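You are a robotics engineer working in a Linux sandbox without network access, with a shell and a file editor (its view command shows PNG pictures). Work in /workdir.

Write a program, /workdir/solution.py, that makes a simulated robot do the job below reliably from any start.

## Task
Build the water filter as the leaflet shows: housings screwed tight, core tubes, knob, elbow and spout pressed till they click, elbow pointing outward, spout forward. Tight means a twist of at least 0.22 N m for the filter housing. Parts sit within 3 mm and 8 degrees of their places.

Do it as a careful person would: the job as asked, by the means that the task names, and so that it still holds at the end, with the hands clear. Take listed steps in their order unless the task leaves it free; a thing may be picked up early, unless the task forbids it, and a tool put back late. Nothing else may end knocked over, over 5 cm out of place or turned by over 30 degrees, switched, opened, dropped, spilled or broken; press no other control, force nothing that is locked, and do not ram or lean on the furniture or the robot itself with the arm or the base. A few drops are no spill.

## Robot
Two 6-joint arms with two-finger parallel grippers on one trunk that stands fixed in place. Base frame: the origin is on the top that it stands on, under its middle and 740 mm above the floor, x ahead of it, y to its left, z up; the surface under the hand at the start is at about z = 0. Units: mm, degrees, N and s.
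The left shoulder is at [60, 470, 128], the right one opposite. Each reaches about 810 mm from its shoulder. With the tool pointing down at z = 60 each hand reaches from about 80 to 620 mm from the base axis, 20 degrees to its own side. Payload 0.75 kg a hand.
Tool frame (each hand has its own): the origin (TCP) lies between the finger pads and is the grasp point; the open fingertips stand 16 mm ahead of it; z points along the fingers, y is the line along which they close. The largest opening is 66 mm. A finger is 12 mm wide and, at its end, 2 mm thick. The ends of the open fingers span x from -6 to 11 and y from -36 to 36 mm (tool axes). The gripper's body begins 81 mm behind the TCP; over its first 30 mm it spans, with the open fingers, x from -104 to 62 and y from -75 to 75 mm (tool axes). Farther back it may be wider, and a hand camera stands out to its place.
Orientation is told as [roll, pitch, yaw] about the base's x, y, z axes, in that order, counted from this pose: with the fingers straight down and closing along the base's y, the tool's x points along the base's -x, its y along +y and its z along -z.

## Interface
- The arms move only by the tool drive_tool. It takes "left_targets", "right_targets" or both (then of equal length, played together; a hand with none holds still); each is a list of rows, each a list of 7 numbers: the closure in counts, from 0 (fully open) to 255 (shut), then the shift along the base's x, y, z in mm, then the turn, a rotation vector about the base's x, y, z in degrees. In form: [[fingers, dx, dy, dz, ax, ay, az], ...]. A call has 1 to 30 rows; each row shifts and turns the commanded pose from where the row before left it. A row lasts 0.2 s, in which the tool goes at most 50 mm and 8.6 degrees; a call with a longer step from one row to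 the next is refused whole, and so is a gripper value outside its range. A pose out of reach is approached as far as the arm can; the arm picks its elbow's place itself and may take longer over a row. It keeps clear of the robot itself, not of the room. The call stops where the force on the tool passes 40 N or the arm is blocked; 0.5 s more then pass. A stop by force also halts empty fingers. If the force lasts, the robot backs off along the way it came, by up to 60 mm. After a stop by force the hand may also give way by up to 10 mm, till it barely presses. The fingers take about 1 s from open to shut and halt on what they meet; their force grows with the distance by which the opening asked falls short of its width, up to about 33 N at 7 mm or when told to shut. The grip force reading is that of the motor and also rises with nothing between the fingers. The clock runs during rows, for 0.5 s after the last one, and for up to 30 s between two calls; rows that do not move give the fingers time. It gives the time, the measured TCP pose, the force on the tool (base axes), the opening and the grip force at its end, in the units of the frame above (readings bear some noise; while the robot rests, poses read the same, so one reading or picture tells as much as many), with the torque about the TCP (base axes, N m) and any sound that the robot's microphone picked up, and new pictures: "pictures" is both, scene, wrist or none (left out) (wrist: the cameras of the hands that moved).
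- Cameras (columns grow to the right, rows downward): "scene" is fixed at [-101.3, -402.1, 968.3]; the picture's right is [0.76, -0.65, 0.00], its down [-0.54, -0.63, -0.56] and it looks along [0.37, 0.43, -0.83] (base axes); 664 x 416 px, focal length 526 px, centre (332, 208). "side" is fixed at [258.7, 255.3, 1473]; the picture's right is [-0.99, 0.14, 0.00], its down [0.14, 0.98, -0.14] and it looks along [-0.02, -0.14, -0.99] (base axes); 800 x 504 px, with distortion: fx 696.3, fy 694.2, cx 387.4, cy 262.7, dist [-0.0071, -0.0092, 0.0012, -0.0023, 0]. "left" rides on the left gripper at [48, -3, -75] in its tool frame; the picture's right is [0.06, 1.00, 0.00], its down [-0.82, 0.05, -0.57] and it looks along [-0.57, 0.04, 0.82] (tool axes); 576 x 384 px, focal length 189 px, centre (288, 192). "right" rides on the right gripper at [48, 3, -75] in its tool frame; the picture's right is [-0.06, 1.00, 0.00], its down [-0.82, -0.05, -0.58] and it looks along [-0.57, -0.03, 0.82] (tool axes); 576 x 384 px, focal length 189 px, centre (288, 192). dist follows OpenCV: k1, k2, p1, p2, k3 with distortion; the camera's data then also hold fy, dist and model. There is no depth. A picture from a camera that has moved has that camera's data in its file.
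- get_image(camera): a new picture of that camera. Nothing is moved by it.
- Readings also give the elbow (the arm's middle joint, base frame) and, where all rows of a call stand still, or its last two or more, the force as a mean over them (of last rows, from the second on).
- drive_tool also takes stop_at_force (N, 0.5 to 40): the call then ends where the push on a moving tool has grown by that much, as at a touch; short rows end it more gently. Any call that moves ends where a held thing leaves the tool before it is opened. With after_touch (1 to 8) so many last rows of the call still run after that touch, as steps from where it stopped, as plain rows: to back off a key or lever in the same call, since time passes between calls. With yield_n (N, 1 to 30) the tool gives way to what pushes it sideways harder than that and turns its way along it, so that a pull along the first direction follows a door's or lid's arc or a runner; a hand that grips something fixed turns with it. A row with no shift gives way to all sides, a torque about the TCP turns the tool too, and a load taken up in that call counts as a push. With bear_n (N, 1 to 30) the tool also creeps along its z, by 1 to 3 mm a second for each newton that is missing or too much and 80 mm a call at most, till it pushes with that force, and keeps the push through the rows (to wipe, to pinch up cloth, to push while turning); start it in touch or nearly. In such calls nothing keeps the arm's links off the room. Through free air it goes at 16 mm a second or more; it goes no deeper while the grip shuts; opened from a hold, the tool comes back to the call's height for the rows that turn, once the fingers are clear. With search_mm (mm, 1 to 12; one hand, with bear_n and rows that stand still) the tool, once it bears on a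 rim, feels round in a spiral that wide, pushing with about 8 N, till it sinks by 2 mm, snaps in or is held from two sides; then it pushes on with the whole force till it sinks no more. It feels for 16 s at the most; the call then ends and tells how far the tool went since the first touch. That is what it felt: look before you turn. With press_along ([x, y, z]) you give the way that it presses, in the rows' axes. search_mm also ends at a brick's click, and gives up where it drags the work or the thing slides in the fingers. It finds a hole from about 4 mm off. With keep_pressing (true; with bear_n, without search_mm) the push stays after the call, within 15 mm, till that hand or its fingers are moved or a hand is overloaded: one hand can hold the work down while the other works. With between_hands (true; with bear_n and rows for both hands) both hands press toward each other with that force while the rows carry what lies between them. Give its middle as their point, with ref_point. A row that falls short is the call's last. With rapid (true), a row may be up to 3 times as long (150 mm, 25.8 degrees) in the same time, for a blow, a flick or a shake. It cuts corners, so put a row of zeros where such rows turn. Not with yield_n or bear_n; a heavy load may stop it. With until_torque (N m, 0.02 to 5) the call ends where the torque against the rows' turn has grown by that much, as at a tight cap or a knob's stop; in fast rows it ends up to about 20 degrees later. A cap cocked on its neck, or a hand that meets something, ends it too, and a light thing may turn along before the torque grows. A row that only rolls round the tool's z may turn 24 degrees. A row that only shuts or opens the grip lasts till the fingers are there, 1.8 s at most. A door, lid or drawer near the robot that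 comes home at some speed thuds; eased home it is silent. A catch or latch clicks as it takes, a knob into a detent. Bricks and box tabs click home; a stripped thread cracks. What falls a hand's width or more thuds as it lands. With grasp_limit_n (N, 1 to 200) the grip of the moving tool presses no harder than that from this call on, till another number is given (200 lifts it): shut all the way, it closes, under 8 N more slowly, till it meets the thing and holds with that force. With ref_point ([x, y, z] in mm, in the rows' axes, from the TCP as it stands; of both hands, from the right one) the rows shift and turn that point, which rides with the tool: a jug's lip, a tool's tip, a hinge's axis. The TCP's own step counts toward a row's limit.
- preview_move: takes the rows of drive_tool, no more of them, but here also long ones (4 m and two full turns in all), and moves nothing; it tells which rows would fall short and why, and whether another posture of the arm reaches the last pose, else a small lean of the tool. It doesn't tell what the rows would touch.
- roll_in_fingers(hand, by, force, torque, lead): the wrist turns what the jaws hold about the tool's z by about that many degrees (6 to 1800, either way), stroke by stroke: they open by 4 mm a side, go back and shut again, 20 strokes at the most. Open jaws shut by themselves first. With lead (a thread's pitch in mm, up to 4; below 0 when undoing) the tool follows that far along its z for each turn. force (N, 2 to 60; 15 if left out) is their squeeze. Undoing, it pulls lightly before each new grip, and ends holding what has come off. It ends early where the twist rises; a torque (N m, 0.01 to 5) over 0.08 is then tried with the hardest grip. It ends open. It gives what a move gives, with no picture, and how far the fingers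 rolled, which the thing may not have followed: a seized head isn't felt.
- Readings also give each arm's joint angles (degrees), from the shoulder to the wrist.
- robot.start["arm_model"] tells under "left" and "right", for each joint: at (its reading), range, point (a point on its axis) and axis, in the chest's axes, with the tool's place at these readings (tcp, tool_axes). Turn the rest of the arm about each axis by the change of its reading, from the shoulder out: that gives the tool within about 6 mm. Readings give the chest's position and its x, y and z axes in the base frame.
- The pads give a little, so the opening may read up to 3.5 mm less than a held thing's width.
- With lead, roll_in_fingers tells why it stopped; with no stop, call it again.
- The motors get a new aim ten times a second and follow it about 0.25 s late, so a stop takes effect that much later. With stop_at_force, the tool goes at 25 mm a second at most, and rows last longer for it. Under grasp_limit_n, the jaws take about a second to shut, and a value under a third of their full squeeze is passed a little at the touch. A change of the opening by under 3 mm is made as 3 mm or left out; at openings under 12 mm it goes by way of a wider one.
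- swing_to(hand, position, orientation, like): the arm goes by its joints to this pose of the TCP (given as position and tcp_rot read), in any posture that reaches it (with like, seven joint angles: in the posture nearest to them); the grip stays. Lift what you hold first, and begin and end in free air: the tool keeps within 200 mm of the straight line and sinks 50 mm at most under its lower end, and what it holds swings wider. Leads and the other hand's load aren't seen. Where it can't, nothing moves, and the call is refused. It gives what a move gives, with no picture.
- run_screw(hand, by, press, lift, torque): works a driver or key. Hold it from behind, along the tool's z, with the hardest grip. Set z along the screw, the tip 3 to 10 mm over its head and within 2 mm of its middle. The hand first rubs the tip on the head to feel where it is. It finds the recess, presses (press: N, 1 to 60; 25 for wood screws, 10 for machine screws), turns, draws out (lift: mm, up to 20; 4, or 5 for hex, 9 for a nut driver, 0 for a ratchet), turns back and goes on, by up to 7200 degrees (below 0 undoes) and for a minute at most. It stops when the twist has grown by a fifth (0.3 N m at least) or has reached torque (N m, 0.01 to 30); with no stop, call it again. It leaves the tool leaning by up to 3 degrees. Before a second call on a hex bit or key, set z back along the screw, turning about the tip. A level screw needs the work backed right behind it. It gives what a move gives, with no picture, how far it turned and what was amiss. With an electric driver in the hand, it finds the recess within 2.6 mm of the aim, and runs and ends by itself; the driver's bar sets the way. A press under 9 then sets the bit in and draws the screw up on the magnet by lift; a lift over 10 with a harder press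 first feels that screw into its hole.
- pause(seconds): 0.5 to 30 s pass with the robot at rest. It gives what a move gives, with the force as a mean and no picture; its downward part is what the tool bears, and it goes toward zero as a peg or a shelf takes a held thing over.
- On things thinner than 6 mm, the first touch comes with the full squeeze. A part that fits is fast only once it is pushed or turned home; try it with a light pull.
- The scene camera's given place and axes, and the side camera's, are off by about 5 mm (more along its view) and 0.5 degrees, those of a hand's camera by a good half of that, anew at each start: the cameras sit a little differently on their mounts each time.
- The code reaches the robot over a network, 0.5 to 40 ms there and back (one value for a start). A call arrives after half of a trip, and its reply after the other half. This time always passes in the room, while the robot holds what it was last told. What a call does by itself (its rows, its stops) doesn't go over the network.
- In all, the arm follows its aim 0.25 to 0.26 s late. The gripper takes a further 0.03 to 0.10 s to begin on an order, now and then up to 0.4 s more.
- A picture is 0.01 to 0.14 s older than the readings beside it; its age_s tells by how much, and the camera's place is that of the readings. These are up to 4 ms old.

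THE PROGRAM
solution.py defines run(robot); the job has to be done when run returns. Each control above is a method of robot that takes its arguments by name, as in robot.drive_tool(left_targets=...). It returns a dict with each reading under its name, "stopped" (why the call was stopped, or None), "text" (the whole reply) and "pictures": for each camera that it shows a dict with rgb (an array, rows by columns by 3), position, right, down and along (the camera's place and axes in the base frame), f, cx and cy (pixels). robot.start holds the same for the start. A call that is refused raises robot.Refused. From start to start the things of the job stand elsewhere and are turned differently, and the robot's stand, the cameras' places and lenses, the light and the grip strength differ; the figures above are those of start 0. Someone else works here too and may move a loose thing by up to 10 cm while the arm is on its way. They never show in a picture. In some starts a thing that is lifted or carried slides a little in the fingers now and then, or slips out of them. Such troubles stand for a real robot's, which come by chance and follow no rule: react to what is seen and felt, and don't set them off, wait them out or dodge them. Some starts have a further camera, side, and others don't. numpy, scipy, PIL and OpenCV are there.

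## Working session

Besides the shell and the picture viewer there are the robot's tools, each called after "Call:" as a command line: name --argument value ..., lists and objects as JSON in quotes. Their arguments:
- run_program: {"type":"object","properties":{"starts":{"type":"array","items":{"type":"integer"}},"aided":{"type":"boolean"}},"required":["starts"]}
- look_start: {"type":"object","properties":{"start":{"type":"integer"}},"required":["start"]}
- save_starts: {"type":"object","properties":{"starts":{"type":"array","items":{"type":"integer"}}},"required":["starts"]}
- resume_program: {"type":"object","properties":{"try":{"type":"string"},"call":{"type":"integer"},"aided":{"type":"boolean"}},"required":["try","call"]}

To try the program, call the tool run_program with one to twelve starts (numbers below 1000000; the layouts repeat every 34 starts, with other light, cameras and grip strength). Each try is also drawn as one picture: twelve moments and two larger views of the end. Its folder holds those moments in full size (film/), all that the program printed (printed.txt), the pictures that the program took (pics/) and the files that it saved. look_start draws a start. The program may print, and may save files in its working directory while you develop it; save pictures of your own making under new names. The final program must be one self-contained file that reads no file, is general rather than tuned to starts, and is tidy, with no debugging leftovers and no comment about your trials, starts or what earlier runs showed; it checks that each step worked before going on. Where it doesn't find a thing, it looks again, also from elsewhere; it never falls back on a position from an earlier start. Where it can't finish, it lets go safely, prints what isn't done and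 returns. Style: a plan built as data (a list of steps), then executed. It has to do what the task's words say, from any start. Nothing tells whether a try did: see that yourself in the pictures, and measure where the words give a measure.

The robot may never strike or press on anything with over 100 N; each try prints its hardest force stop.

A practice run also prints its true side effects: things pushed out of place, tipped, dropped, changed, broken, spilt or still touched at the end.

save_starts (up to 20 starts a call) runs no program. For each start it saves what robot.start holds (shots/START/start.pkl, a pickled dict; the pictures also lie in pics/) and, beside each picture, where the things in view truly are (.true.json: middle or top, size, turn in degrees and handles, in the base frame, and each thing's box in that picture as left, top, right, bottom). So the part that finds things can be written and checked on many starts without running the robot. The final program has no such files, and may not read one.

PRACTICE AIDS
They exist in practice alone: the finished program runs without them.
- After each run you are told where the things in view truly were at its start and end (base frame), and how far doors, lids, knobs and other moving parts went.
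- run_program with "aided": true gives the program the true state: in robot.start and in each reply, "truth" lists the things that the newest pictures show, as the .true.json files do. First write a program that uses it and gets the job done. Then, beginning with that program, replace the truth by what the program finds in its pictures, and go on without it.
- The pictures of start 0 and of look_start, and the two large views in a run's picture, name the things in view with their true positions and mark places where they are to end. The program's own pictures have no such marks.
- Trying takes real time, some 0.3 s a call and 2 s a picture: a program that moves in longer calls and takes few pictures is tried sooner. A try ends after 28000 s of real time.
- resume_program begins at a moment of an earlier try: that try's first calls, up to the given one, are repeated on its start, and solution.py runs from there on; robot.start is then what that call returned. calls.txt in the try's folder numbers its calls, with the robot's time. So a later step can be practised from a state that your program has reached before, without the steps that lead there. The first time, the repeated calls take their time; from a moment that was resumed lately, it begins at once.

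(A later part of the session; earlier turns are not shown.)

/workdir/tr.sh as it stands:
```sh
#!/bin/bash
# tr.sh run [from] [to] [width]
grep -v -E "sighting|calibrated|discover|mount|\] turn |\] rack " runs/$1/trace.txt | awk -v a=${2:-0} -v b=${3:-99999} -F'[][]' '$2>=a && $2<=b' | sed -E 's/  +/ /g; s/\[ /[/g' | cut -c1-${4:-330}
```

Call:
run_program --starts '[65,101,91,68,69,70,72,77,78,79,80,82]'

```text
start 65: the program ran to its end; ended at 1410 s after 733 calls; force stops 1, the hardest at 42 N; side effects: none; picture: runs/028_start65/film.png
truly, at the start (base frame, mm): filter base middle [308.0, 122.0, 29.0], turned -91.0 degrees; seal ring middle [261.0, 444.0, 19.0], turned -89.0 degrees; white cartridge middle [226.0, -184.0, 35.0], turned 70.0 degrees; top disc middle [189.0, 269.0, 8.0], turned -177.0 degrees; seal ring middle [356.0, 445.0, 19.0], turned -89.0 degrees; black cartridge middle [130.0, -199.0, 35.0], turned -26.0 degrees; top disc middle [460.0, 121.0, 8.0], turned 28.0 degrees; seal ring middle [451.0, 447.0, 19.0], turned -89.0 degrees; green cartridge middle [250.0, -104.0, 35.0], turned -156.0 degrees; top disc middle [467.0, 37.0, 8.0], turned -157.0 degrees; inlet strainer middle [208.0, 7.0, 9.0], turned -130.0 degrees; check valve middle [496.0, -238.0, 9.0], turned 69.0 degrees; core tube middle [248.0, 356.0, 62.0], turned -89.0 degrees; filter housing middle [113.0, 79.0, 28.0], turned 120.0 degrees; core tube middle [303.0, 357.0, 62.0], turned -89.0 degrees; filter housing middle [348.0, -257.0, 28.0], turned 111.0 degrees
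truly, at the end (base frame, mm): filter base middle [309.0, 122.0, 29.0], turned -91.0 degrees; seal ring middle [324.0, 36.0, 31.0], turned -152.0 degrees; white cartridge middle [329.0, 206.0, 79.0], turned 82.0 degrees; top disc middle [329.0, 207.0, 122.0], turned -164.0 degrees; seal ring middle [327.0, 122.0, 31.0], turned -127.0 degrees; black cartridge middle [327.0, 120.0, 79.0], turned 18.0 degrees; top disc middle [327.0, 121.0, 122.0], turned 27.0 degrees; seal ring middle [329.0, 207.0, 31.0], turned -135.0 degrees; green cartridge middle [325.0, 37.0, 79.0], turned -157.0 degrees; top disc middle [325.0, 37.0, 122.0], turned -170.0 degrees; inlet strainer middle [330.0, 264.0, 37.0], turned -132.0 degrees; check valve middle [323.0, -21.0, 37.0], turned 103.0 degrees; core tube middle [329.0, 206.0, 82.0], turned -106.0 degrees; filter housing middle [329.0, 206.0, 91.0], turned -84.0 degrees; core tube middle [327.0, 121.0, 82.0], turned -104.0 degrees; filter housing middle [327.0, 121.0, 91.0], turned -12.0 degrees
TURN spout 3.5 (0.50) -0.4 (0.67)
calls 733 real 2389 cpu 71

start 101: the program ran to its end; ended at 1352 s after 691 calls; force stops 0; side effects: none; picture: runs/028_start101/film.png
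truly, at the start (base frame, mm): filter base middle [306.0, -22.0, 29.0], turned -89.0 degrees; seal ring middle [263.0, 309.0, 19.0], turned -90.0 degrees; white cartridge middle [179.0, 87.0, 35.0], turned 23.0 degrees; top disc middle [187.0, 448.0, 8.0], turned 99.0 degrees; seal ring middle [358.0, 309.0, 19.0], turned -90.0 degrees; black cartridge middle [488.0, -212.0, 35.0], turned -161.0 degrees; top disc middle [376.0, 469.0, 8.0], turned -108.0 degrees; seal ring middle [453.0, 309.0, 19.0], turned -90.0 degrees; green cartridge middle [159.0, -173.0, 35.0], turned -54.0 degrees; top disc middle [425.0, -89.0, 8.0], turned -126.0 degrees; inlet strainer middle [420.0, -34.0, 9.0], turned -74.0 degrees; check valve middle [504.0, 12.0, 9.0], turned -157.0 degrees; core tube middle [248.0, 222.0, 62.0], turned -90.0 degrees; filter housing middle [338.0, -321.0, 28.0], turned 25.0 degrees; core tube middle [303.0, 222.0, 62.0], turned -90.0 degrees; filter housing middle [130.0, -324.0, 28.0], turned 134.0 degrees
truly, at the end (base frame, mm): filter base middle [306.0, -22.0, 29.0], turned -89.0 degrees; seal ring middle [323.0, 64.0, 31.0], turned -148.0 degrees; white cartridge middle [323.0, 63.0, 79.0], turned 39.0 degrees; top disc middle [325.0, -107.0, 122.0], turned -115.0 degrees; seal ring middle [325.0, -106.0, 31.0], turned -106.0 degrees; black cartridge middle [324.0, -23.0, 79.0], turned -131.0 degrees; top disc middle [323.0, 64.0, 122.0], turned -168.0 degrees; seal ring middle [324.0, -21.0, 31.0], turned -59.0 degrees; green cartridge middle [325.0, -107.0, 79.0], turned -69.0 degrees; top disc middle [324.0, -23.0, 122.0], turned -6.0 degrees; inlet strainer middle [322.0, 122.0, 37.0], turned -113.0 degrees; check valve middle [326.0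, -165.0, 37.0], turned -171.0 degrees; core tube middle [324.0, -22.0, 82.0], turned -104.0 degrees; filter housing middle [324.0, -22.0, 91.0], turned -40.0 degrees; core tube middle [325.0, -107.0, 82.0], turned -89.0 degrees; filter housing middle [322.0, 63.0, 91.0], turned -156.0 degrees
TURN spout 0.4 (0.72) -2.6 (0.60)
calls 691 real 2270 cpu 82

start 91: the program ran to its end; ended at 1288 s after 670 calls; force stops 0; side effects: none; picture: runs/028_start91/film.png
truly, at the start (base frame, mm): filter base middle [142.0, 13.0, 29.0], turned 90.0 degrees; seal ring middle [154.0, 333.0, 19.0], turned -92.0 degrees; white cartridge middle [208.0, -244.0, 35.0], turned -32.0 degrees; top disc middle [265.0, 53.0, 8.0], turned 136.0 degrees; seal ring middle [249.0, 330.0, 19.0], turned -92.0 degrees; black cartridge middle [487.0, -109.0, 35.0], turned 8.0 degrees; top disc middle [341.0, 46.0, 8.0], turned -79.0 degrees; seal ring middle [344.0, 327.0, 19.0], turned -92.0 degrees; green cartridge middle [406.0, -151.0, 35.0], turned -156.0 degrees; top disc middle [457.0, -30.0, 8.0], turned -43.0 degrees; inlet strainer middle [238.0, -338.0, 9.0], turned -172.0 degrees; check valve middle [158.0, -342.0, 9.0], turned -90.0 degrees; core tube middle [136.0, 246.0, 62.0], turned -92.0 degrees; filter housing middle [491.0, -283.0, 28.0], turned 174.0 degrees; core tube middle [191.0, 245.0, 62.0], turned -92.0 degrees; filter housing middle [348.0, -341.0, 28.0], turned 132.0 degrees
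truly, at the end (base frame, mm): filter base middle [142.0, 12.0, 29.0], turned 90.0 degrees; seal ring middle [124.0, 97.0, 31.0], turned -62.0 degrees; white cartridge middle [123.0, -72.0, 79.0], turned -17.0 degrees; top disc middle [124.0, -73.0, 122.0], turned 165.0 degrees; seal ring middle [124.0, -74.0, 31.0], turned -105.0 degrees; black cartridge middle [124.0, 12.0, 79.0], turned 52.0 degrees; top disc middle [124.0, 11.0, 122.0], turned -93.0 degrees; seal ring middle [124.0, 12.0, 31.0], turned -166.0 degrees; green cartridge middle [123.0, 96.0, 79.0], turned -140.0 degrees; top disc middle [124.0, 97.0, 122.0], turned 1.0 degrees; inlet strainer middle [124.0, -130.0, 37.0], turned -130.0 degrees; check valve middle [123.0, 155.0, 37.0], turned -19.0 degrees; core tube middle [124.0, -73.0, 82.0], turned -120.0 degrees; filter housing middle [124.0, -73.0, 91.0], turned 27.0 degrees; core tube middle [123.0, 97.0, 82.0], turned -105.0 degrees; filter housing middle [124.0, 12.0, 91.0], turned 40.0 degrees
TURN spout -0.5 (0.65) 2.4 (0.61)
calls 670 real 1991 cpu 71

start 68: the program ran to its end; ended at 1543 s after 848 calls; force stops 0; side effects: none; picture: runs/028_start68/film.png
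truly, at the start (base frame, mm): filter base middle [308.0, 10.0, 29.0], turned -90.0 degrees; seal ring middle [205.0, 358.0, 19.0], turned -80.0 degrees; white cartridge middle [268.0, -252.0, 35.0], turned 70.0 degrees; top disc middle [431.0, -78.0, 8.0], turned -8.0 degrees; seal ring middle [298.0, 375.0, 19.0], turned -80.0 degrees; black cartridge middle [478.0, -140.0, 35.0], turned 0.0 degrees; top disc middle [150.0, -1.0, 8.0], turned 37.0 degrees; seal ring middle [392.0, 391.0, 19.0], turned -80.0 degrees; green cartridge middle [189.0, -149.0, 35.0], turned 152.0 degrees; top disc middle [440.0, 6.0, 8.0], turned 3.0 degrees; inlet strainer middle [451.0, -393.0, 9.0], turned -61.0 degrees; check valve middle [485.0, -49.0, 9.0], turned 33.0 degrees; core tube middle [205.0, 269.0, 62.0], turned -80.0 degrees; filter housing middle [71.0, -149.0, 28.0], turned -92.0 degrees; core tube middle [260.0, 279.0, 62.0], turned -80.0 degrees; filter housing middle [376.0, -306.0, 28.0], turned -26.0 degrees
truly, at the end (base frame, mm): filter base middle [308.0, 10.0, 29.0], turned -90.0 degrees; seal ring middle [326.0, -74.0, 31.0], turned -15.0 degrees; white cartridge middle [326.0, 96.0, 79.0], turned 55.0 degrees; top disc middle [325.0, 10.0, 122.0], turned 8.0 degrees; seal ring middle [325.0, 95.0, 31.0], turned -150.0 degrees; black cartridge middle [327.0, 11.0, 79.0], turned 16.0 degrees; top disc middle [326.0, 95.0, 122.0], turned 53.0 degrees; seal ring middle [326.0, 9.0, 31.0], turned -119.0 degrees; green cartridge middle [326.0, -74.0, 79.0], turned 137.0 degrees; top disc middle [327.0, -75.0, 122.0], turned 34.0 degrees; inlet strainer middle [326.0, 153.0, 37.0], turned -21.0 degrees; check valve middle [327.0, -134.0, 37.0], turned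 65.0 degrees; core tube middle [326.0, -75.0, 82.0], turned 20.0 degrees; filter housing middle [326.0, -75.0, 91.0], turned -3.0 degrees; core tube middle [326.0, 10.0, 82.0], turned -120.0 degrees; filter housing middle [326.0, 95.0, 91.0], turned -122.0 degrees
TROUBLE 162 carbon core tube the tube does not go on straight
TROUBLE 176 carbon core tube the tube does not go on straight
TROUBLE 217 mineral core tube there is no way to bring the tube to its place
TROUBLE 783 spout the spout sits badly in the fingers
TURN spout -0.8 (0.77) -0.6 (0.68)
calls 848 real 2328 cpu 89

start 69: the program ran to its end; ended at 1299 s after 685 calls; force stops 0; side effects: none; picture: runs/028_start69/film.png
truly, at the start (base frame, mm): filter base middle [322.0, 69.0, 29.0], turned -85.0 degrees; seal ring middle [234.0, 398.0, 19.0], turned -82.0 degrees; white cartridge middle [178.0, 39.0, 35.0], turned 36.0 degrees; top disc middle [112.0, 156.0, 8.0], turned -80.0 degrees; seal ring middle [328.0, 411.0, 19.0], turned -82.0 degrees; black cartridge middle [292.0, -140.0, 35.0], turned 172.0 degrees; top disc middle [475.0, 92.0, 8.0], turned -173.0 degrees; seal ring middle [422.0, 423.0, 19.0], turned -82.0 degrees; green cartridge middle [102.0, 23.0, 35.0], turned -105.0 degrees; top disc middle [472.0, -21.0, 8.0], turned -135.0 degrees; inlet strainer middle [217.0, -66.0, 9.0], turned -86.0 degrees; check valve middle [426.0, -84.0, 9.0], turned -67.0 degrees; core tube middle [231.0, 310.0, 62.0], turned -82.0 degrees; filter housing middle [141.0, -204.0, 28.0], turned -177.0 degrees; core tube middle [286.0, 317.0, 62.0], turned -82.0 degrees; filter housing middle [357.0, -229.0, 28.0], turned 88.0 degrees
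truly, at the end (base frame, mm): filter base middle [322.0, 68.0, 29.0], turned -85.0 degrees; seal ring middle [346.0, -14.0, 31.0], turned 5.0 degrees; white cartridge middle [332.0, 154.0, 79.0], turned 55.0 degrees; top disc middle [339.0, 70.0, 122.0], turned -51.0 degrees; seal ring middle [333.0, 155.0, 31.0], turned -144.0 degrees; black cartridge middle [339.0, 70.0, 79.0], turned -166.0 degrees; top disc middle [333.0, 154.0, 122.0], turned 179.0 degrees; seal ring middle [339.0, 69.0, 31.0], turned -146.0 degrees; green cartridge middle [346.0, -16.0, 79.0], turned 154.0 degrees; top disc middle [347.0, -16.0, 122.0], turned -128.0 degrees; inlet strainer middle [328.0, 212.0, 37.0], turned -81.0 degrees; check valve middle [352.0, -73.0, 37.0], turned 18.0 degrees; core tube middle [347.0, -15.0, 82.0], turned -102.0 degrees; filter housing middle [332.0, 154.0, 91.0], turned -88.0 degrees; core tube middle [340.0, 70.0, 82.0], turned -101.0 degrees; filter housing middle [340.0, 70.0, 91.0], turned -4.0 degrees
TURN spout -0.8 (0.61) -1.7 (0.58)
calls 685 real 2083 cpu 66

start 70: the program ran to its end; ended at 1755 s after 859 calls; force stops 1, the hardest at 40 N; side effects: none; picture: runs/028_start70/film.png
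truly, at the start (base frame, mm): filter base middle [308.0, 10.0, 29.0], turned -90.0 degrees; seal ring middle [278.0, 332.0, 19.0], turned -90.0 degrees; white cartridge middle [108.0, -163.0, 35.0], turned -164.0 degrees; top disc middle [586.0, 259.0, 8.0], turned -104.0 degrees; seal ring middle [373.0, 332.0, 19.0], turned -90.0 degrees; black cartridge middle [438.0, -363.0, 35.0], turned 57.0 degrees; top disc middle [416.0, 71.0, 8.0], turned -17.0 degrees; seal ring middle [468.0, 332.0, 19.0], turned -90.0 degrees; green cartridge middle [486.0, -274.0, 35.0], turned 163.0 degrees; top disc middle [185.0, -13.0, 8.0], turned 28.0 degrees; inlet strainer middle [364.0, -385.0, 9.0], turned -155.0 degrees; check valve middle [224.0, -185.0, 9.0], turned 159.0 degrees; core tube middle [263.0, 245.0, 62.0], turned -90.0 degrees; filter housing middle [178.0, -348.0, 28.0], turned 132.0 degrees; core tube middle [318.0, 245.0, 62.0], turned -90.0 degrees; filter housing middle [349.0, -264.0, 28.0], turned 98.0 degrees
truly, at the end (base frame, mm): filter base middle [311.0, 12.0, 29.0], turned -91.0 degrees; seal ring middle [329.0, 11.0, 31.0], turned -106.0 degrees; white cartridge middle [331.0, 96.0, 79.0], turned -135.0 degrees; top disc middle [327.0, -74.0, 122.0], turned -59.0 degrees; seal ring middle [330.0, 96.0, 31.0], turned -135.0 degrees; black cartridge middle [329.0, 12.0, 79.0], turned 102.0 degrees; top disc middle [328.0, 12.0, 122.0], turned 72.0 degrees; seal ring middle [328.0, -74.0, 31.0], turned -120.0 degrees; green cartridge middle [326.0, -72.0, 79.0], turned -168.0 degrees; top disc middle [331.0, 96.0, 122.0], turned 42.0 degrees; inlet strainer middle [332.0, 154.0, 37.0], turned -138.0 degrees; check valve middle [326.0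, -132.0, 37.0], turned 173.0 degrees; core tube middle [472.0, -111.0, 5.0], turned 166.0 degrees; filter housing middle [331.0, 96.0, 91.0], turned -148.0 degrees; core tube middle [329.0, 11.0, 82.0], turned -136.0 degrees; filter housing middle [327.0, -74.0, 91.0], turned 61.0 degrees
TROUBLE 130 carbon core tube the tube does not go on straight
TROUBLE 142 carbon core tube the tube does not go on straight
TROUBLE 157 carbon core tube there is no way to bring the tube to its place
TROUBLE 191 mineral core tube stopped in row 13 (left hand): the held thing left the tool; the comma
TROUBLE 201 mineral core tube the tube is not in its place
TROUBLE 204 mineral core tube there is no way to bring the tube to its place
TROUBLE 213 mineral core tube there is no way to bring the tube to its place
TROUBLE 221 mineral core tube there is no way to bring the tube to its place
TROUBLE 229 mineral core tube there is no way to bring the tube to its place
TROUBLE 236 mineral core tube there is no way to bring the tube to its place
NOT DONE mineral core tube there is no way to bring the tube to its place
TURN spout 0.3 (0.72) -1.2 (0.62)
calls 859 real 2704 cpu 121

start 72: the program ran to its end; ended at 1342 s after 694 calls; force stops 0; side effects: none; picture: runs/028_start72/film.png
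truly, at the start (base frame, mm): filter base middle [253.0, 17.0, 29.0], turned -98.0 degrees; seal ring middle [228.0, 332.0, 19.0], turned -90.0 degrees; white cartridge middle [384.0, -119.0, 35.0], turned 75.0 degrees; top disc middle [508.0, 287.0, 8.0], turned 82.0 degrees; seal ring middle [323.0, 332.0, 19.0], turned -90.0 degrees; black cartridge middle [410.0, -206.0, 35.0], turned 30.0 degrees; top disc middle [407.0, 61.0, 8.0], turned 162.0 degrees; seal ring middle [418.0, 332.0, 19.0], turned -90.0 degrees; green cartridge middle [49.0, -147.0, 35.0], turned 77.0 degrees; top disc middle [306.0, -200.0, 8.0], turned 156.0 degrees; inlet strainer middle [87.0, -26.0, 9.0], turned -73.0 degrees; check valve middle [142.0, -206.0, 9.0], turned 116.0 degrees; core tube middle [213.0, 245.0, 62.0], turned -90.0 degrees; filter housing middle [123.0, -286.0, 28.0], turned 103.0 degrees; core tube middle [268.0, 245.0, 62.0], turned -90.0 degrees; filter housing middle [509.0, -298.0, 28.0], turned 88.0 degrees
truly, at the end (base frame, mm): filter base middle [254.0, 17.0, 29.0], turned -98.0 degrees; seal ring middle [260.0, -71.0, 31.0], turned -69.0 degrees; white cartridge middle [282.0, 99.0, 79.0], turned 69.0 degrees; top disc middle [271.0, 14.0, 122.0], turned -165.0 degrees; seal ring middle [271.0, 13.0, 31.0], turned -159.0 degrees; black cartridge middle [271.0, 14.0, 79.0], turned 52.0 degrees; top disc middle [282.0, 99.0, 122.0], turned 154.0 degrees; seal ring middle [283.0, 99.0, 31.0], turned -143.0 degrees; green cartridge middle [259.0, -69.0, 79.0], turned 55.0 degrees; top disc middle [260.0, -71.0, 122.0], turned 177.0 degrees; inlet strainer middle [290.0, 156.0, 37.0], turned 91.0 degrees; check valve middle [252.0, -127.0, 37.0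], turned 107.0 degrees; core tube middle [260.0, -70.0, 82.0], turned -98.0 degrees; filter housing middle [271.0, 14.0, 91.0], turned 137.0 degrees; core tube middle [271.0, 14.0, 82.0], turned -124.0 degrees; filter housing middle [260.0, -70.0, 91.0], turned 23.0 degrees
TURN spout -0.3 (0.72) -0.1 (0.81)
calls 694 real 2120 cpu 74

start 77: the program ran to its end; ended at 1375 s after 729 calls; force stops 0; side effects: none; picture: runs/028_start77/film.png
truly, at the start (base frame, mm): filter base middle [250.0, 48.0, 29.0], turned -92.0 degrees; seal ring middle [228.0, 382.0, 19.0], turned -90.0 degrees; white cartridge middle [374.0, -119.0, 35.0], turned -31.0 degrees; top disc middle [407.0, 208.0, 8.0], turned 13.0 degrees; seal ring middle [323.0, 382.0, 19.0], turned -90.0 degrees; black cartridge middle [75.0, -72.0, 35.0], turned 133.0 degrees; top disc middle [367.0, 97.0, 8.0], turned -100.0 degrees; seal ring middle [418.0, 382.0, 19.0], turned -90.0 degrees; green cartridge middle [337.0, -199.0, 35.0], turned -87.0 degrees; top disc middle [387.0, 3.0, 8.0], turned -167.0 degrees; inlet strainer middle [124.0, 4.0, 9.0], turned -19.0 degrees; check valve middle [422.0, 60.0, 9.0], turned 0.0 degrees; core tube middle [213.0, 295.0, 62.0], turned -90.0 degrees; filter housing middle [107.0, -314.0, 28.0], turned -167.0 degrees; core tube middle [268.0, 295.0, 62.0], turned -90.0 degrees; filter housing middle [251.0, -291.0, 28.0], turned -115.0 degrees
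truly, at the end (base frame, mm): filter base middle [251.0, 48.0, 29.0], turned -92.0 degrees; seal ring middle [265.0, -37.0, 31.0], turned -64.0 degrees; white cartridge middle [272.0, 132.0, 79.0], turned -32.0 degrees; top disc middle [269.0, 47.0, 122.0], turned -19.0 degrees; seal ring middle [268.0, 47.0, 31.0], turned -152.0 degrees; black cartridge middle [268.0, 48.0, 79.0], turned 160.0 degrees; top disc middle [272.0, 132.0, 122.0], turned -117.0 degrees; seal ring middle [272.0, 132.0, 31.0], turned -153.0 degrees; green cartridge middle [265.0, -39.0, 79.0], turned -76.0 degrees; top disc middle [265.0, -38.0, 122.0], turned -169.0 degrees; inlet strainer middle [274.0, 190.0, 37.0], turned 22.0 degrees; check valve middle [262.0, -95.0, 37.0], turned 5.0 degrees; core tube middle [265.0, -38.0, 82.0], turned -120.0 degrees; filter housing middle [265.0, -38.0, 91.0], turned 78.0 degrees; core tube middle [269.0, 47.0, 82.0], turned -107.0 degrees; filter housing middle [272.0, 132.0, 91.0], turned -152.0 degrees
TURN spout 0.4 (0.62) 0.3 (0.74)
calls 729 real 2265 cpu 74

start 78: the program ran to its end; ended at 1423 s after 752 calls; force stops 1, the hardest at 40 N; side effects: none; picture: runs/028_start78/film.png
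truly, at the start (base frame, mm): filter base middle [239.0, 105.0, 29.0], turned -80.0 degrees; seal ring middle [278.0, 432.0, 19.0], turned -90.0 degrees; white cartridge middle [328.0, -126.0, 35.0], turned 14.0 degrees; top disc middle [510.0, 524.0, 8.0], turned -51.0 degrees; seal ring middle [373.0, 432.0, 19.0], turned -90.0 degrees; black cartridge middle [418.0, 155.0, 35.0], turned 179.0 degrees; top disc middle [476.0, -32.0, 8.0], turned -50.0 degrees; seal ring middle [468.0, 432.0, 19.0], turned -90.0 degrees; green cartridge middle [463.0, 82.0, 35.0], turned 124.0 degrees; top disc middle [384.0, -9.0, 8.0], turned -86.0 degrees; inlet strainer middle [457.0, 233.0, 9.0], turned 54.0 degrees; check valve middle [503.0, 233.0, 9.0], turned -119.0 degrees; core tube middle [263.0, 345.0, 62.0], turned -90.0 degrees; filter housing middle [120.0, -181.0, 28.0], turned -152.0 degrees; core tube middle [318.0, 345.0, 62.0], turned -90.0 degrees; filter housing middle [370.0, -229.0, 28.0], turned -138.0 degrees
truly, at the end (base frame, mm): filter base middle [239.0, 105.0, 29.0], turned -80.0 degrees; seal ring middle [272.0, 24.0, 31.0], turned -156.0 degrees; white cartridge middle [242.0, 191.0, 79.0], turned 25.0 degrees; top disc middle [242.0, 191.0, 122.0], turned -115.0 degrees; seal ring middle [256.0, 107.0, 30.0], turned -154.0 degrees; black cartridge middle [256.0, 107.0, 79.0], turned 160.0 degrees; top disc middle [272.0, 24.0, 122.0], turned -30.0 degrees; seal ring middle [241.0, 191.0, 31.0], turned -139.0 degrees; green cartridge middle [271.0, 24.0, 79.0], turned 104.0 degrees; top disc middle [256.0, 108.0, 122.0], turned -90.0 degrees; inlet strainer middle [231.0, 249.0, 37.0], turned 21.0 degrees; check valve middle [282.0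, -33.0, 37.0], turned -18.0 degrees; core tube middle [257.0, 108.0, 82.0], turned -126.0 degrees; filter housing middle [242.0, 191.0, 91.0], turned -154.0 degrees; core tube middle [242.0, 191.0, 82.0], turned -126.0 degrees; filter housing middle [271.0, 24.0, 91.0], turned -32.0 degrees
TROUBLE 616 check valve stopped in row 12 (left hand): the force on the tool passed its limit 
TURN spout 0.8 (0.66) -2.7 (0.49)
calls 752 real 2323 cpu 82

start 79: the program ran to its end; ended at 1585 s after 794 calls; force stops 2, the hardest at 42 N; side effects: none; picture: runs/028_start79/film.png
truly, at the start (base frame, mm): filter base middle [308.0, 60.0, 29.0], turned -90.0 degrees; seal ring middle [270.0, 395.0, 19.0], turned -90.0 degrees; white cartridge middle [264.0, -215.0, 35.0], turned 3.0 degrees; top disc middle [419.0, 76.0, 8.0], turned -129.0 degrees; seal ring middle [365.0, 395.0, 19.0], turned -90.0 degrees; black cartridge middle [197.0, -45.0, 35.0], turned -121.0 degrees; top disc middle [432.0, -64.0, 8.0], turned 126.0 degrees; seal ring middle [460.0, 395.0, 19.0], turned -90.0 degrees; green cartridge middle [497.0, -304.0, 35.0], turned 128.0 degrees; top disc middle [550.0, -226.0, 8.0], turned 112.0 degrees; inlet strainer middle [388.0, -136.0, 9.0], turned -3.0 degrees; check valve middle [189.0, 62.0, 9.0], turned -40.0 degrees; core tube middle [255.0, 308.0, 62.0], turned -90.0 degrees; filter housing middle [124.0, -58.0, 28.0], turned 117.0 degrees; core tube middle [310.0, 308.0, 62.0], turned -90.0 degrees; filter housing middle [364.0, -251.0, 28.0], turned 95.0 degrees
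truly, at the end (base frame, mm): filter base middle [308.0, 62.0, 29.0], turned -90.0 degrees; seal ring middle [326.0, 147.0, 31.0], turned -135.0 degrees; white cartridge middle [326.0, 147.0, 79.0], turned 63.0 degrees; top disc middle [325.0, 147.0, 122.0], turned -128.0 degrees; seal ring middle [326.0, 62.0, 31.0], turned -147.0 degrees; black cartridge middle [326.0, 61.0, 79.0], turned -106.0 degrees; top disc middle [326.0, -23.0, 122.0], turned -99.0 degrees; seal ring middle [326.0, -22.0, 31.0], turned -60.0 degrees; green cartridge middle [327.0, -23.0, 79.0], turned 174.0 degrees; top disc middle [326.0, 61.0, 122.0], turned 139.0 degrees; inlet strainer middle [325.0, 205.0, 37.0], turned 26.0 degrees; check valve middle [328.0, -81.0, 37.0], turned -42.0 degrees; filter housing middle [327.0, -23.0, 91.0], turned 72.0 degrees; filter housing middle [326.0, 62.0, 91.0], turned -84.0 degrees; filter housing middle [325.0, 147.0, 91.0], turned -140.0 degrees; inlet elbow middle [325.0, 213.0, 62.0], turned -91.0 degrees
TROUBLE 399 carbon housing stopped in row 8 (right hand): the force on the tool passed its limit 
TROUBLE 471 mineral housing there is no way to bring the housing to its place
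TURN spout 6.8 (0.78) 3.6 (0.61)
calls 794 real 2444 cpu 97

start 80: the program ran to its end; ended at 1484 s after 754 calls; force stops 0; side effects: none; picture: runs/028_start80/film.png
truly, at the start (base frame, mm): filter base middle [267.0, 76.0, 29.0], turned -92.0 degrees; seal ring middle [228.0, 382.0, 19.0], turned -90.0 degrees; white cartridge middle [342.0, -280.0, 35.0], turned -40.0 degrees; top disc middle [438.0, 180.0, 8.0], turned -83.0 degrees; seal ring middle [323.0, 382.0, 19.0], turned -90.0 degrees; black cartridge middle [315.0, -167.0, 35.0], turned -52.0 degrees; top disc middle [132.0, 183.0, 8.0], turned 30.0 degrees; seal ring middle [418.0, 382.0, 19.0], turned -90.0 degrees; green cartridge middle [100.0, -2.0, 35.0], turned -179.0 degrees; top disc middle [385.0, -93.0, 8.0], turned 38.0 degrees; inlet strainer middle [430.0, -151.0, 9.0], turned -137.0 degrees; check valve middle [279.0, -269.0, 9.0], turned 8.0 degrees; core tube middle [213.0, 295.0, 62.0], turned -90.0 degrees; filter housing middle [130.0, -153.0, 28.0], turned 162.0 degrees; core tube middle [268.0, 295.0, 62.0], turned -90.0 degrees; filter housing middle [168.0, -264.0, 28.0], turned -48.0 degrees
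truly, at the end (base frame, mm): filter base middle [268.0, 77.0, 29.0], turned -92.0 degrees; seal ring middle [284.0, -8.0, 31.0], turned -76.0 degrees; white cartridge middle [289.0, 162.0, 79.0], turned 168.0 degrees; top disc middle [286.0, 76.0, 122.0], turned -100.0 degrees; seal ring middle [286.0, 77.0, 31.0], turned -150.0 degrees; black cartridge middle [287.0, 77.0, 79.0], turned -25.0 degrees; top disc middle [289.0, 162.0, 122.0], turned 43.0 degrees; seal ring middle [289.0, 161.0, 31.0], turned -153.0 degrees; green cartridge middle [284.0, -9.0, 79.0], turned -152.0 degrees; top disc middle [284.0, -9.0, 122.0], turned -166.0 degrees; inlet strainer middle [291.0, 219.0, 37.0], turned 6.0 degrees; check valve middle [281.0, -67.0, 37.0], turned 42.0 degrees; core tube middle [284.0, -8.0, 82.0], turned -107.0 degrees; filter housing middle [289.0, 162.0, 91.0], turned -111.0 degrees; filter housing middle [284.0, -8.0, 91.0], turned 60.0 degrees; filter housing middle [286.0, 77.0, 91.0], turned -51.0 degrees
TURN spout -0.5 (0.73) -0.6 (0.65)
calls 754 real 2355 cpu 85

start 82: the program ran to its end; ended at 1368 s after 718 calls; force stops 0; side effects: none; picture: runs/028_start82/film.png
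truly, at the start (base frame, mm): filter base middle [325.0, -19.0, 29.0], turned -87.0 degrees; seal ring middle [281.0, 355.0, 19.0], turned -92.0 degrees; white cartridge middle [468.0, -168.0, 35.0], turned 139.0 degrees; top disc middle [151.0, 22.0, 8.0], turned 122.0 degrees; seal ring middle [376.0, 352.0, 19.0], turned -92.0 degrees; black cartridge middle [146.0, -51.0, 35.0], turned 91.0 degrees; top disc middle [175.0, 176.0, 8.0], turned 138.0 degrees; seal ring middle [471.0, 349.0, 19.0], turned -92.0 degrees; green cartridge middle [555.0, -359.0, 35.0], turned -82.0 degrees; top disc middle [442.0, -31.0, 8.0], turned -128.0 degrees; inlet strainer middle [408.0, -390.0, 9.0], turned 90.0 degrees; check valve middle [179.0, -233.0, 9.0], turned -100.0 degrees; core tube middle [264.0, 269.0, 62.0], turned -92.0 degrees; filter housing middle [98.0, -229.0, 28.0], turned 116.0 degrees; core tube middle [319.0, 267.0, 62.0], turned -92.0 degrees; filter housing middle [319.0, -265.0, 28.0], turned -18.0 degrees
truly, at the end (base frame, mm): filter base middle [324.0, -22.0, 29.0], turned -87.0 degrees; seal ring middle [337.0, 63.0, 31.0], turned -148.0 degrees; white cartridge middle [337.0, 64.0, 79.0], turned -176.0 degrees; top disc middle [336.0, 63.0, 122.0], turned 139.0 degrees; seal ring middle [347.0, -107.0, 31.0], turned -73.0 degrees; black cartridge middle [342.0, -22.0, 79.0], turned 62.0 degrees; top disc middle [341.0, -22.0, 122.0], turned 160.0 degrees; seal ring middle [342.0, -22.0, 31.0], turned 122.0 degrees; green cartridge middle [347.0, -105.0, 79.0], turned -48.0 degrees; top disc middle [347.0, -106.0, 122.0], turned -108.0 degrees; inlet strainer middle [334.0, 122.0, 37.0], turned 101.0 degrees; check valve middle [350.0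, -164.0, 37.0], turned -81.0 degrees; core tube middle [342.0, -21.0, 82.0], turned -101.0 degrees; filter housing middle [342.0, -21.0, 91.0], turned 54.0 degrees; core tube middle [347.0, -106.0, 82.0], turned -131.0 degrees; filter housing middle [347.0, -106.0, 91.0], turned -2.0 degrees
TURN spout -1.7 (0.75) -1.3 (0.56)
calls 718 real 2102 cpu 68
```

```bash
cd /workdir && ./tr.sh 028_start70 108 240 190 | grep -v "\] base\|settle\|resync" | head -110
```

```text
[108] rubbed 2.50 [0.95 -0.89 42.78 -0.12 0.07 0.26]
[109] sink [1.44 -1.88 3.97 -0.52 -0.04 0.43] [10.3, -17.2, 10.0]
[110] sink [1.56 -2.1 3.97 -0.87 -0.23 0.42] [9.4, -16.6, 9.6]
[112] rubbed 4.50 [1.07 2.43 41.18 -0.34 0.06 0.62]
[113] sink [1.74 0.63 2.27 -0.63 -0.22 -0.27] [0.8, 1.0, 8.9]
[114] sink [1.73 0.47 2.35 -0.77 0.03 -0.11] [-7.6, 13.0, 3.2]
[115] sink [1.91 -0.34 2.45 -0.77 0.03 -0.01] [-8.8, 17.2, 4.1]
[116] sink [2.04 -0.61 2.45 -0.76 0.03 -0.41] [-7.9, 16.9, 5.7]
[117] sink [2.3 -1.29 2.54 -0.81 0.12 -0.02] [-5.3, 8.9, 9.4]
[117] enter tube [2.3 -1.29 40.94 -0.81 0.12 -0.02]
[119] sink [1.95 -0.89 10.26 -0.63 -0. -0.09] [-8.8, 13.5, 1.1]
[120] sink [1.94 -0.59 10.25 -0.58 0.13 -0.5 ] [-7.1, 13.5, 3.8]
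[121] sink [2.21 -1.17 10.17 -1.03 -0.33 0. ] [9.6, -13.3, 10.9]
[122] pressed 6 [1.34 0.21 40.39 -0.28 -0.25 0.07] [-1.8, 4.9, 12.8] 
[123] held tube 8.80 0.41 [-0.73 -0.32 -0.4 -0.32 0.12 0.06] 0.38 [-5.28 -0.26 1.96 -0.21 8.79 0.05]
[123] unclicked [1.67 -0.02 40.68 -0.01 -0.48 -0. ]
[124] pressed 10 [-0.68 3.84 38.07 0.69 0.13 -0.02] [-2.7, 4.6, 19.1] 
[125] pressed 10 [-0.19 2.16 35.64 0.2 0.2 0.01] [4.7, -4.9, 25.1] 
[126] pressed 10 [-0.69 3.26 34.36 0.46 0.12 0.04] [3.7, -4.3, 24.0] 
[127] pressed 10 [-0.9 3.26 33.46 0.46 0.12 0.04] [3.8, -4.9, 23.8] 
[128] pressed 14 [-2.38 5.8 26.58 1.25 0.55 0.04] [-0.1, 0.4, 22.0] 
[129] pressed 14 [-4.69 9.43 15.12 2.12 1.26 0.1 ] [-5.2, 8.6, 18.8] 
[130] held tube 8.80 SLID 0.14 [-0.99 -0.35 -0.44 -0.14 0.19 0.03] 0.23 [-5.62 -0.73 2.35 0.3 -0.05 -0.05]
[130] unclicked [-2.79 3.76 13.55 2.01 1.55 0.03]
[130] TROUBLE carbon core tube the tube does not go on straight
[134] held tube 8.80 0.22 [-0.23 0.63 -0.39 0.21 0.26 -0.04] 0.30 [-7.29 0.63 2.75 0.47 15.59 -0.15]
[138] sink [-0.64 0.62 5.99 0.15 0.18 -0.1 ] [5.9, -10.2, 3.9]
[139] sink [-1.76 1.28 0.37 0.22 0.27 -0.52] [5.9, -11.9, 3.8]
[139] enter tube [-1.76 1.28 38.77 0.22 0.27 -0.52]
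[141] pressed 6 [-6.02 6.75 13.91 1.54 1.34 -0.18] [-2.9, 5.7, 4.7] 
[142] held tube 8.80 0.27 [0.07 0.46 -0.03 0.11 0.05 -0.02] 0.22 [6.96 0.33 0.47 0.25 12.12 -0.07]
[142] unclicked [-6.25 7.3 13.8 1.47 1.44 0.02]
[142] TROUBLE carbon core tube the tube does not go on straight
[146] held tube 8.80 SLID 0.15 [0.98 0.12 0.41 0.13 -0.08 -0.02] 0.35 [0.56 -0.08 -1.56 0.11 -15.09 -0.01]
[148] sink [-0.15 -1.19 3.54 -0.7 -0.21 -0.31] [-3.0, 12.2, 2.4]
[149] sink [-0.39 -0.59 1.07 -0.32 -0.05 -0.23] [-0.8, 1.5, 3.7]
[150] sink [-0.4 -0.02 -0.9 -0.03 0.02 -0.23] [-2.0, 9.1, 2.8]
[150] stood [-0.27 -0.01 -5.92 -0.03 0.02 -0.23]
[152] opened [-0. -0.1 0.2]
[153] confirm tube 0.27 [7.12 -4.01 -0.1 0.42 -0.02 -4.87] [0.27 0.2 0.19] leans
[155] leaning 0.63 [-0.27 0.96 -0.03 168.01 -4.54 12.02]
[155] leaning 0.50 [-0.18 0.92 0.34 247.61 68.13 -2.42]
[157] leaning 0.61 [-0.26 0.97 -0.01 163.31 -7.84 2.06]
[157] leaning 0.69 [0.01 1. -0. 247.32 62.03 6.09]
[157] TROUBLE carbon core tube there is no way to bring the tube to its place
[162] leaning 0.83 [-0.24 0.97 0.04 167.4 -4.99 8.04]
[162] leaning 0.39 [1. -0.01 0.06 290.87 203.48 11.21]
[162] choose carbon core tube left 0.20 66 10 3 [320.65 244.95 7.95] None
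[163] confirm tube 0.65 [2.02 -0.61 -0.16 -0.47 -0.61 -0.05] [0.65 0.61] leans
[164] confirm tube 0.74 [-0.55 0.06 0.42 -0.04 0.31 0.1 ] [0.74 0.7 ] leans
[165] gripped 8.50 29.80 [-0.99 0.91 1.5 -0.04 0.3 0.07]
[166] held tube 8.50 0.57 [0.44 0.07 0.28 0.2 0.09 -0.04] 0.51 [-6.47 0.25 7.75 0.46 12.99 -0.15]
[167] held tube 8.50 0.62 [0.15 -0.08 -0.02 -0.04 -0.01 0.01] 0.58 [0.98 -0.12 -2.29 0.02 -0.39 -0. ]
[169] sink [0.32 1.02 7.18 0.14 -0.1 0.49] [7.2, -8.9, 3.6]
[170] sink [-0.16 0.1 3.06 -0.15 -0.1 0.07] [6.8, -9.5, 3.8]
[171] sink [0.32 -1.12 -0.63 -0.16 -0.2 0.08] [-1.1, 2.6, 3.2]
[171] enter tube [0.32 -1.12 37.77 -0.16 -0.2 0.08]
[173] TOLD heard: snap
[173] pressed 6 [-0.18 0.6 28.36 -0.05 -0.1 -0.07] [-4.5, 7.3, 10.7] heard: snap
[175] opened [0.2 0.09 0.01]
[176] FITTED carbon core tube 0.58 [-0.98 0.12 -0.07 -0.14 1.22 0.04] [0.58 0.55 0.48 0.47]
[176] STEP mineral core tube
[177] choose mineral core tube left 18.83 70 -60 13 [167.4 -4.99 8.04] None
[178] confirm tube 0.60 [-3.12 2.64 -0.89 -0.01 -0. 1.94] [0.6 0.4] 
[179] confirm tube 0.33 [-0.2 0.19 0.02 -0.01 -0. 1.11] [0.33 0.33 0.25] 
[181] gripped 8.20 30.30 [-0.68 1.44 -1.15 -0.37 -0.21 0.69]
[182] held tube 8.20 SLID 0.22 [-0.26 -0.81 0.39 0.4 0.81 0.71] 0.63 [0.14 0.12 6.91 0.63 5.02 0.98]
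[183] held tube 8.20 0.53 [0.75 0.07 0.25 0.05 -0.08 0.08] 0.47 [-3.92 -0.05 -1.96 0.14 -10.28 0.26]
[187] sink [-0.39 0.55 8.13 0.19 -0.05 -0.23] [-2.2, 10.8, 3.2]
[188] sink [0.71 -0.22 7.92 -0.27 -0.22 -0.01] [-1.9, 8.5, 5.3]
[189] sink [0.87 -0.44 7.92 -0.5 -0.16 0.26] [-0.9, 5.3, 5.7]
[190] sink [0.9 -0.55 7.9 -0.7 -0. 0.43] [-0.2, 3.4, 7.4]
[191] TOLD heard: thud stopped in row 13 (left hand): the held thing left the tool; the commanded pose is now the measured one
[191] TROUBLE mineral core tube stopped in row 13 (left hand): the held thing left the tool; the commanded pose is now the measured one
[197] FITTED mineral core tube 0.19 [-0.47 0.45 -0.78 1.3 1.38 0.04] [0.19 0. 0.05 0.08]
[198] FITTED mineral core tube 0.23 [-0.73 -0.36 5.93 -0.88 0.68 -0.02] [0.07 0.23 0.16 0.15]
[199] FITTED mineral core tube 0.20 [0.39 -0.08 11.83 -0.49 -1.24 -0.07] [0.11 0.19 0.2 0.13]
[201] leaning 0.59 [-0.16 -0.97 0.19 534.27 173.08 2.2 ]
[201] TROUBLE mineral core tube the tube is not in its place
[204] TROUBLE mineral core tube there is no way to bring the tube to its place
[207] route 41 10 239 0
[210] leaning 0.48 [-1. 0. -0.01 502.55 201.46 5.26]
[210] leaning 0.40 [0.09 -0.96 -0.28 523.66 179.54 31.44]
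[211] leaning 0.33 [-1. -0.01 0.01 496.91 202.3 3.78]
[211] leaning 0.55 [-0.07 -0.98 -0.19 384.03 -16.31 27.44]
[212] leaning 0.45 [-0. -1. -0. 532.27 203.93 5.06]
[212] leaning 0.35 [-1. -0.02 -0.08 506.94 206.82 7.94]
[213] leaning 0.42 [-0.01 -1. 0.03 532.29 198.31 4.21]
[213] leaning 0.35 [-1. -0.02 -0.08 506.94 206.82 7.94]
[213] TROUBLE mineral core tube there is no way to bring the tube to its place
[218] leaning 0.33 [-1. -0.02 0.02 509.28 203.91 2.09]
[218] leaning 0.47 [-0.05 -0.99 0.11 528.18 150.97 19.1 ]
[219] leaning 0.29 [-0.96 -0.11 -0.27 501.63 213.04 31.35]
[219] leaning 0.46 [-0.11 -0.94 -0.33 387.89 30.44 38.83]
[220] leaning 0.45 [0.01 -1. 0.05 380.66 51.66 1.14]
[220] leaning 0.31 [-0.99 -0.07 -0.15 507.97 208.17 18.99]
[221] leaning 0.49 [0.04 1. 0.06 379.66 82.27 -1.6 ]
[221] leaning 0.32 [0.99 0.06 0.15 401.72 201.37 2.01]
[221] TROUBLE mineral core tube there is no way to bring the tube to its place
[226] leaning 0.56 [-1. -0.01 0.01 513.84 209.66 4.53]
[226] leaning 0.48 [-0.3 -0.91 -0.3 224.88 286.17 31.89]
[228] leaning 0.43 [-0.99 0.09 -0.09 522.4 199.59 19.1 ]
[228] leaning 0.53 [1. 0. 0.01 246.52 202.58 1.15]
[229] leaning 0.61 [-0. -1. -0.01 532.82 173.61 4.36]
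[229] leaning 0.46 [1. 0. -0.03 389.2 203.63 7.28]
[229] TROUBLE mineral core tube there is no way to bring the tube to its place
[234] leaning 0.48 [1. -0. 0. 400.27 201.77 4.7 ]
[234] leaning 0.52 [-0.19 -0.77 -0.61 391.59 77.1 67.9 ]
[235] leaning 0.34 [-1. -0.01 0.01 509.37 203.2 2.8 ]
[235] leaning 0.37 [1. -0.02 -0.02 274.82 180.27 8.57]
```

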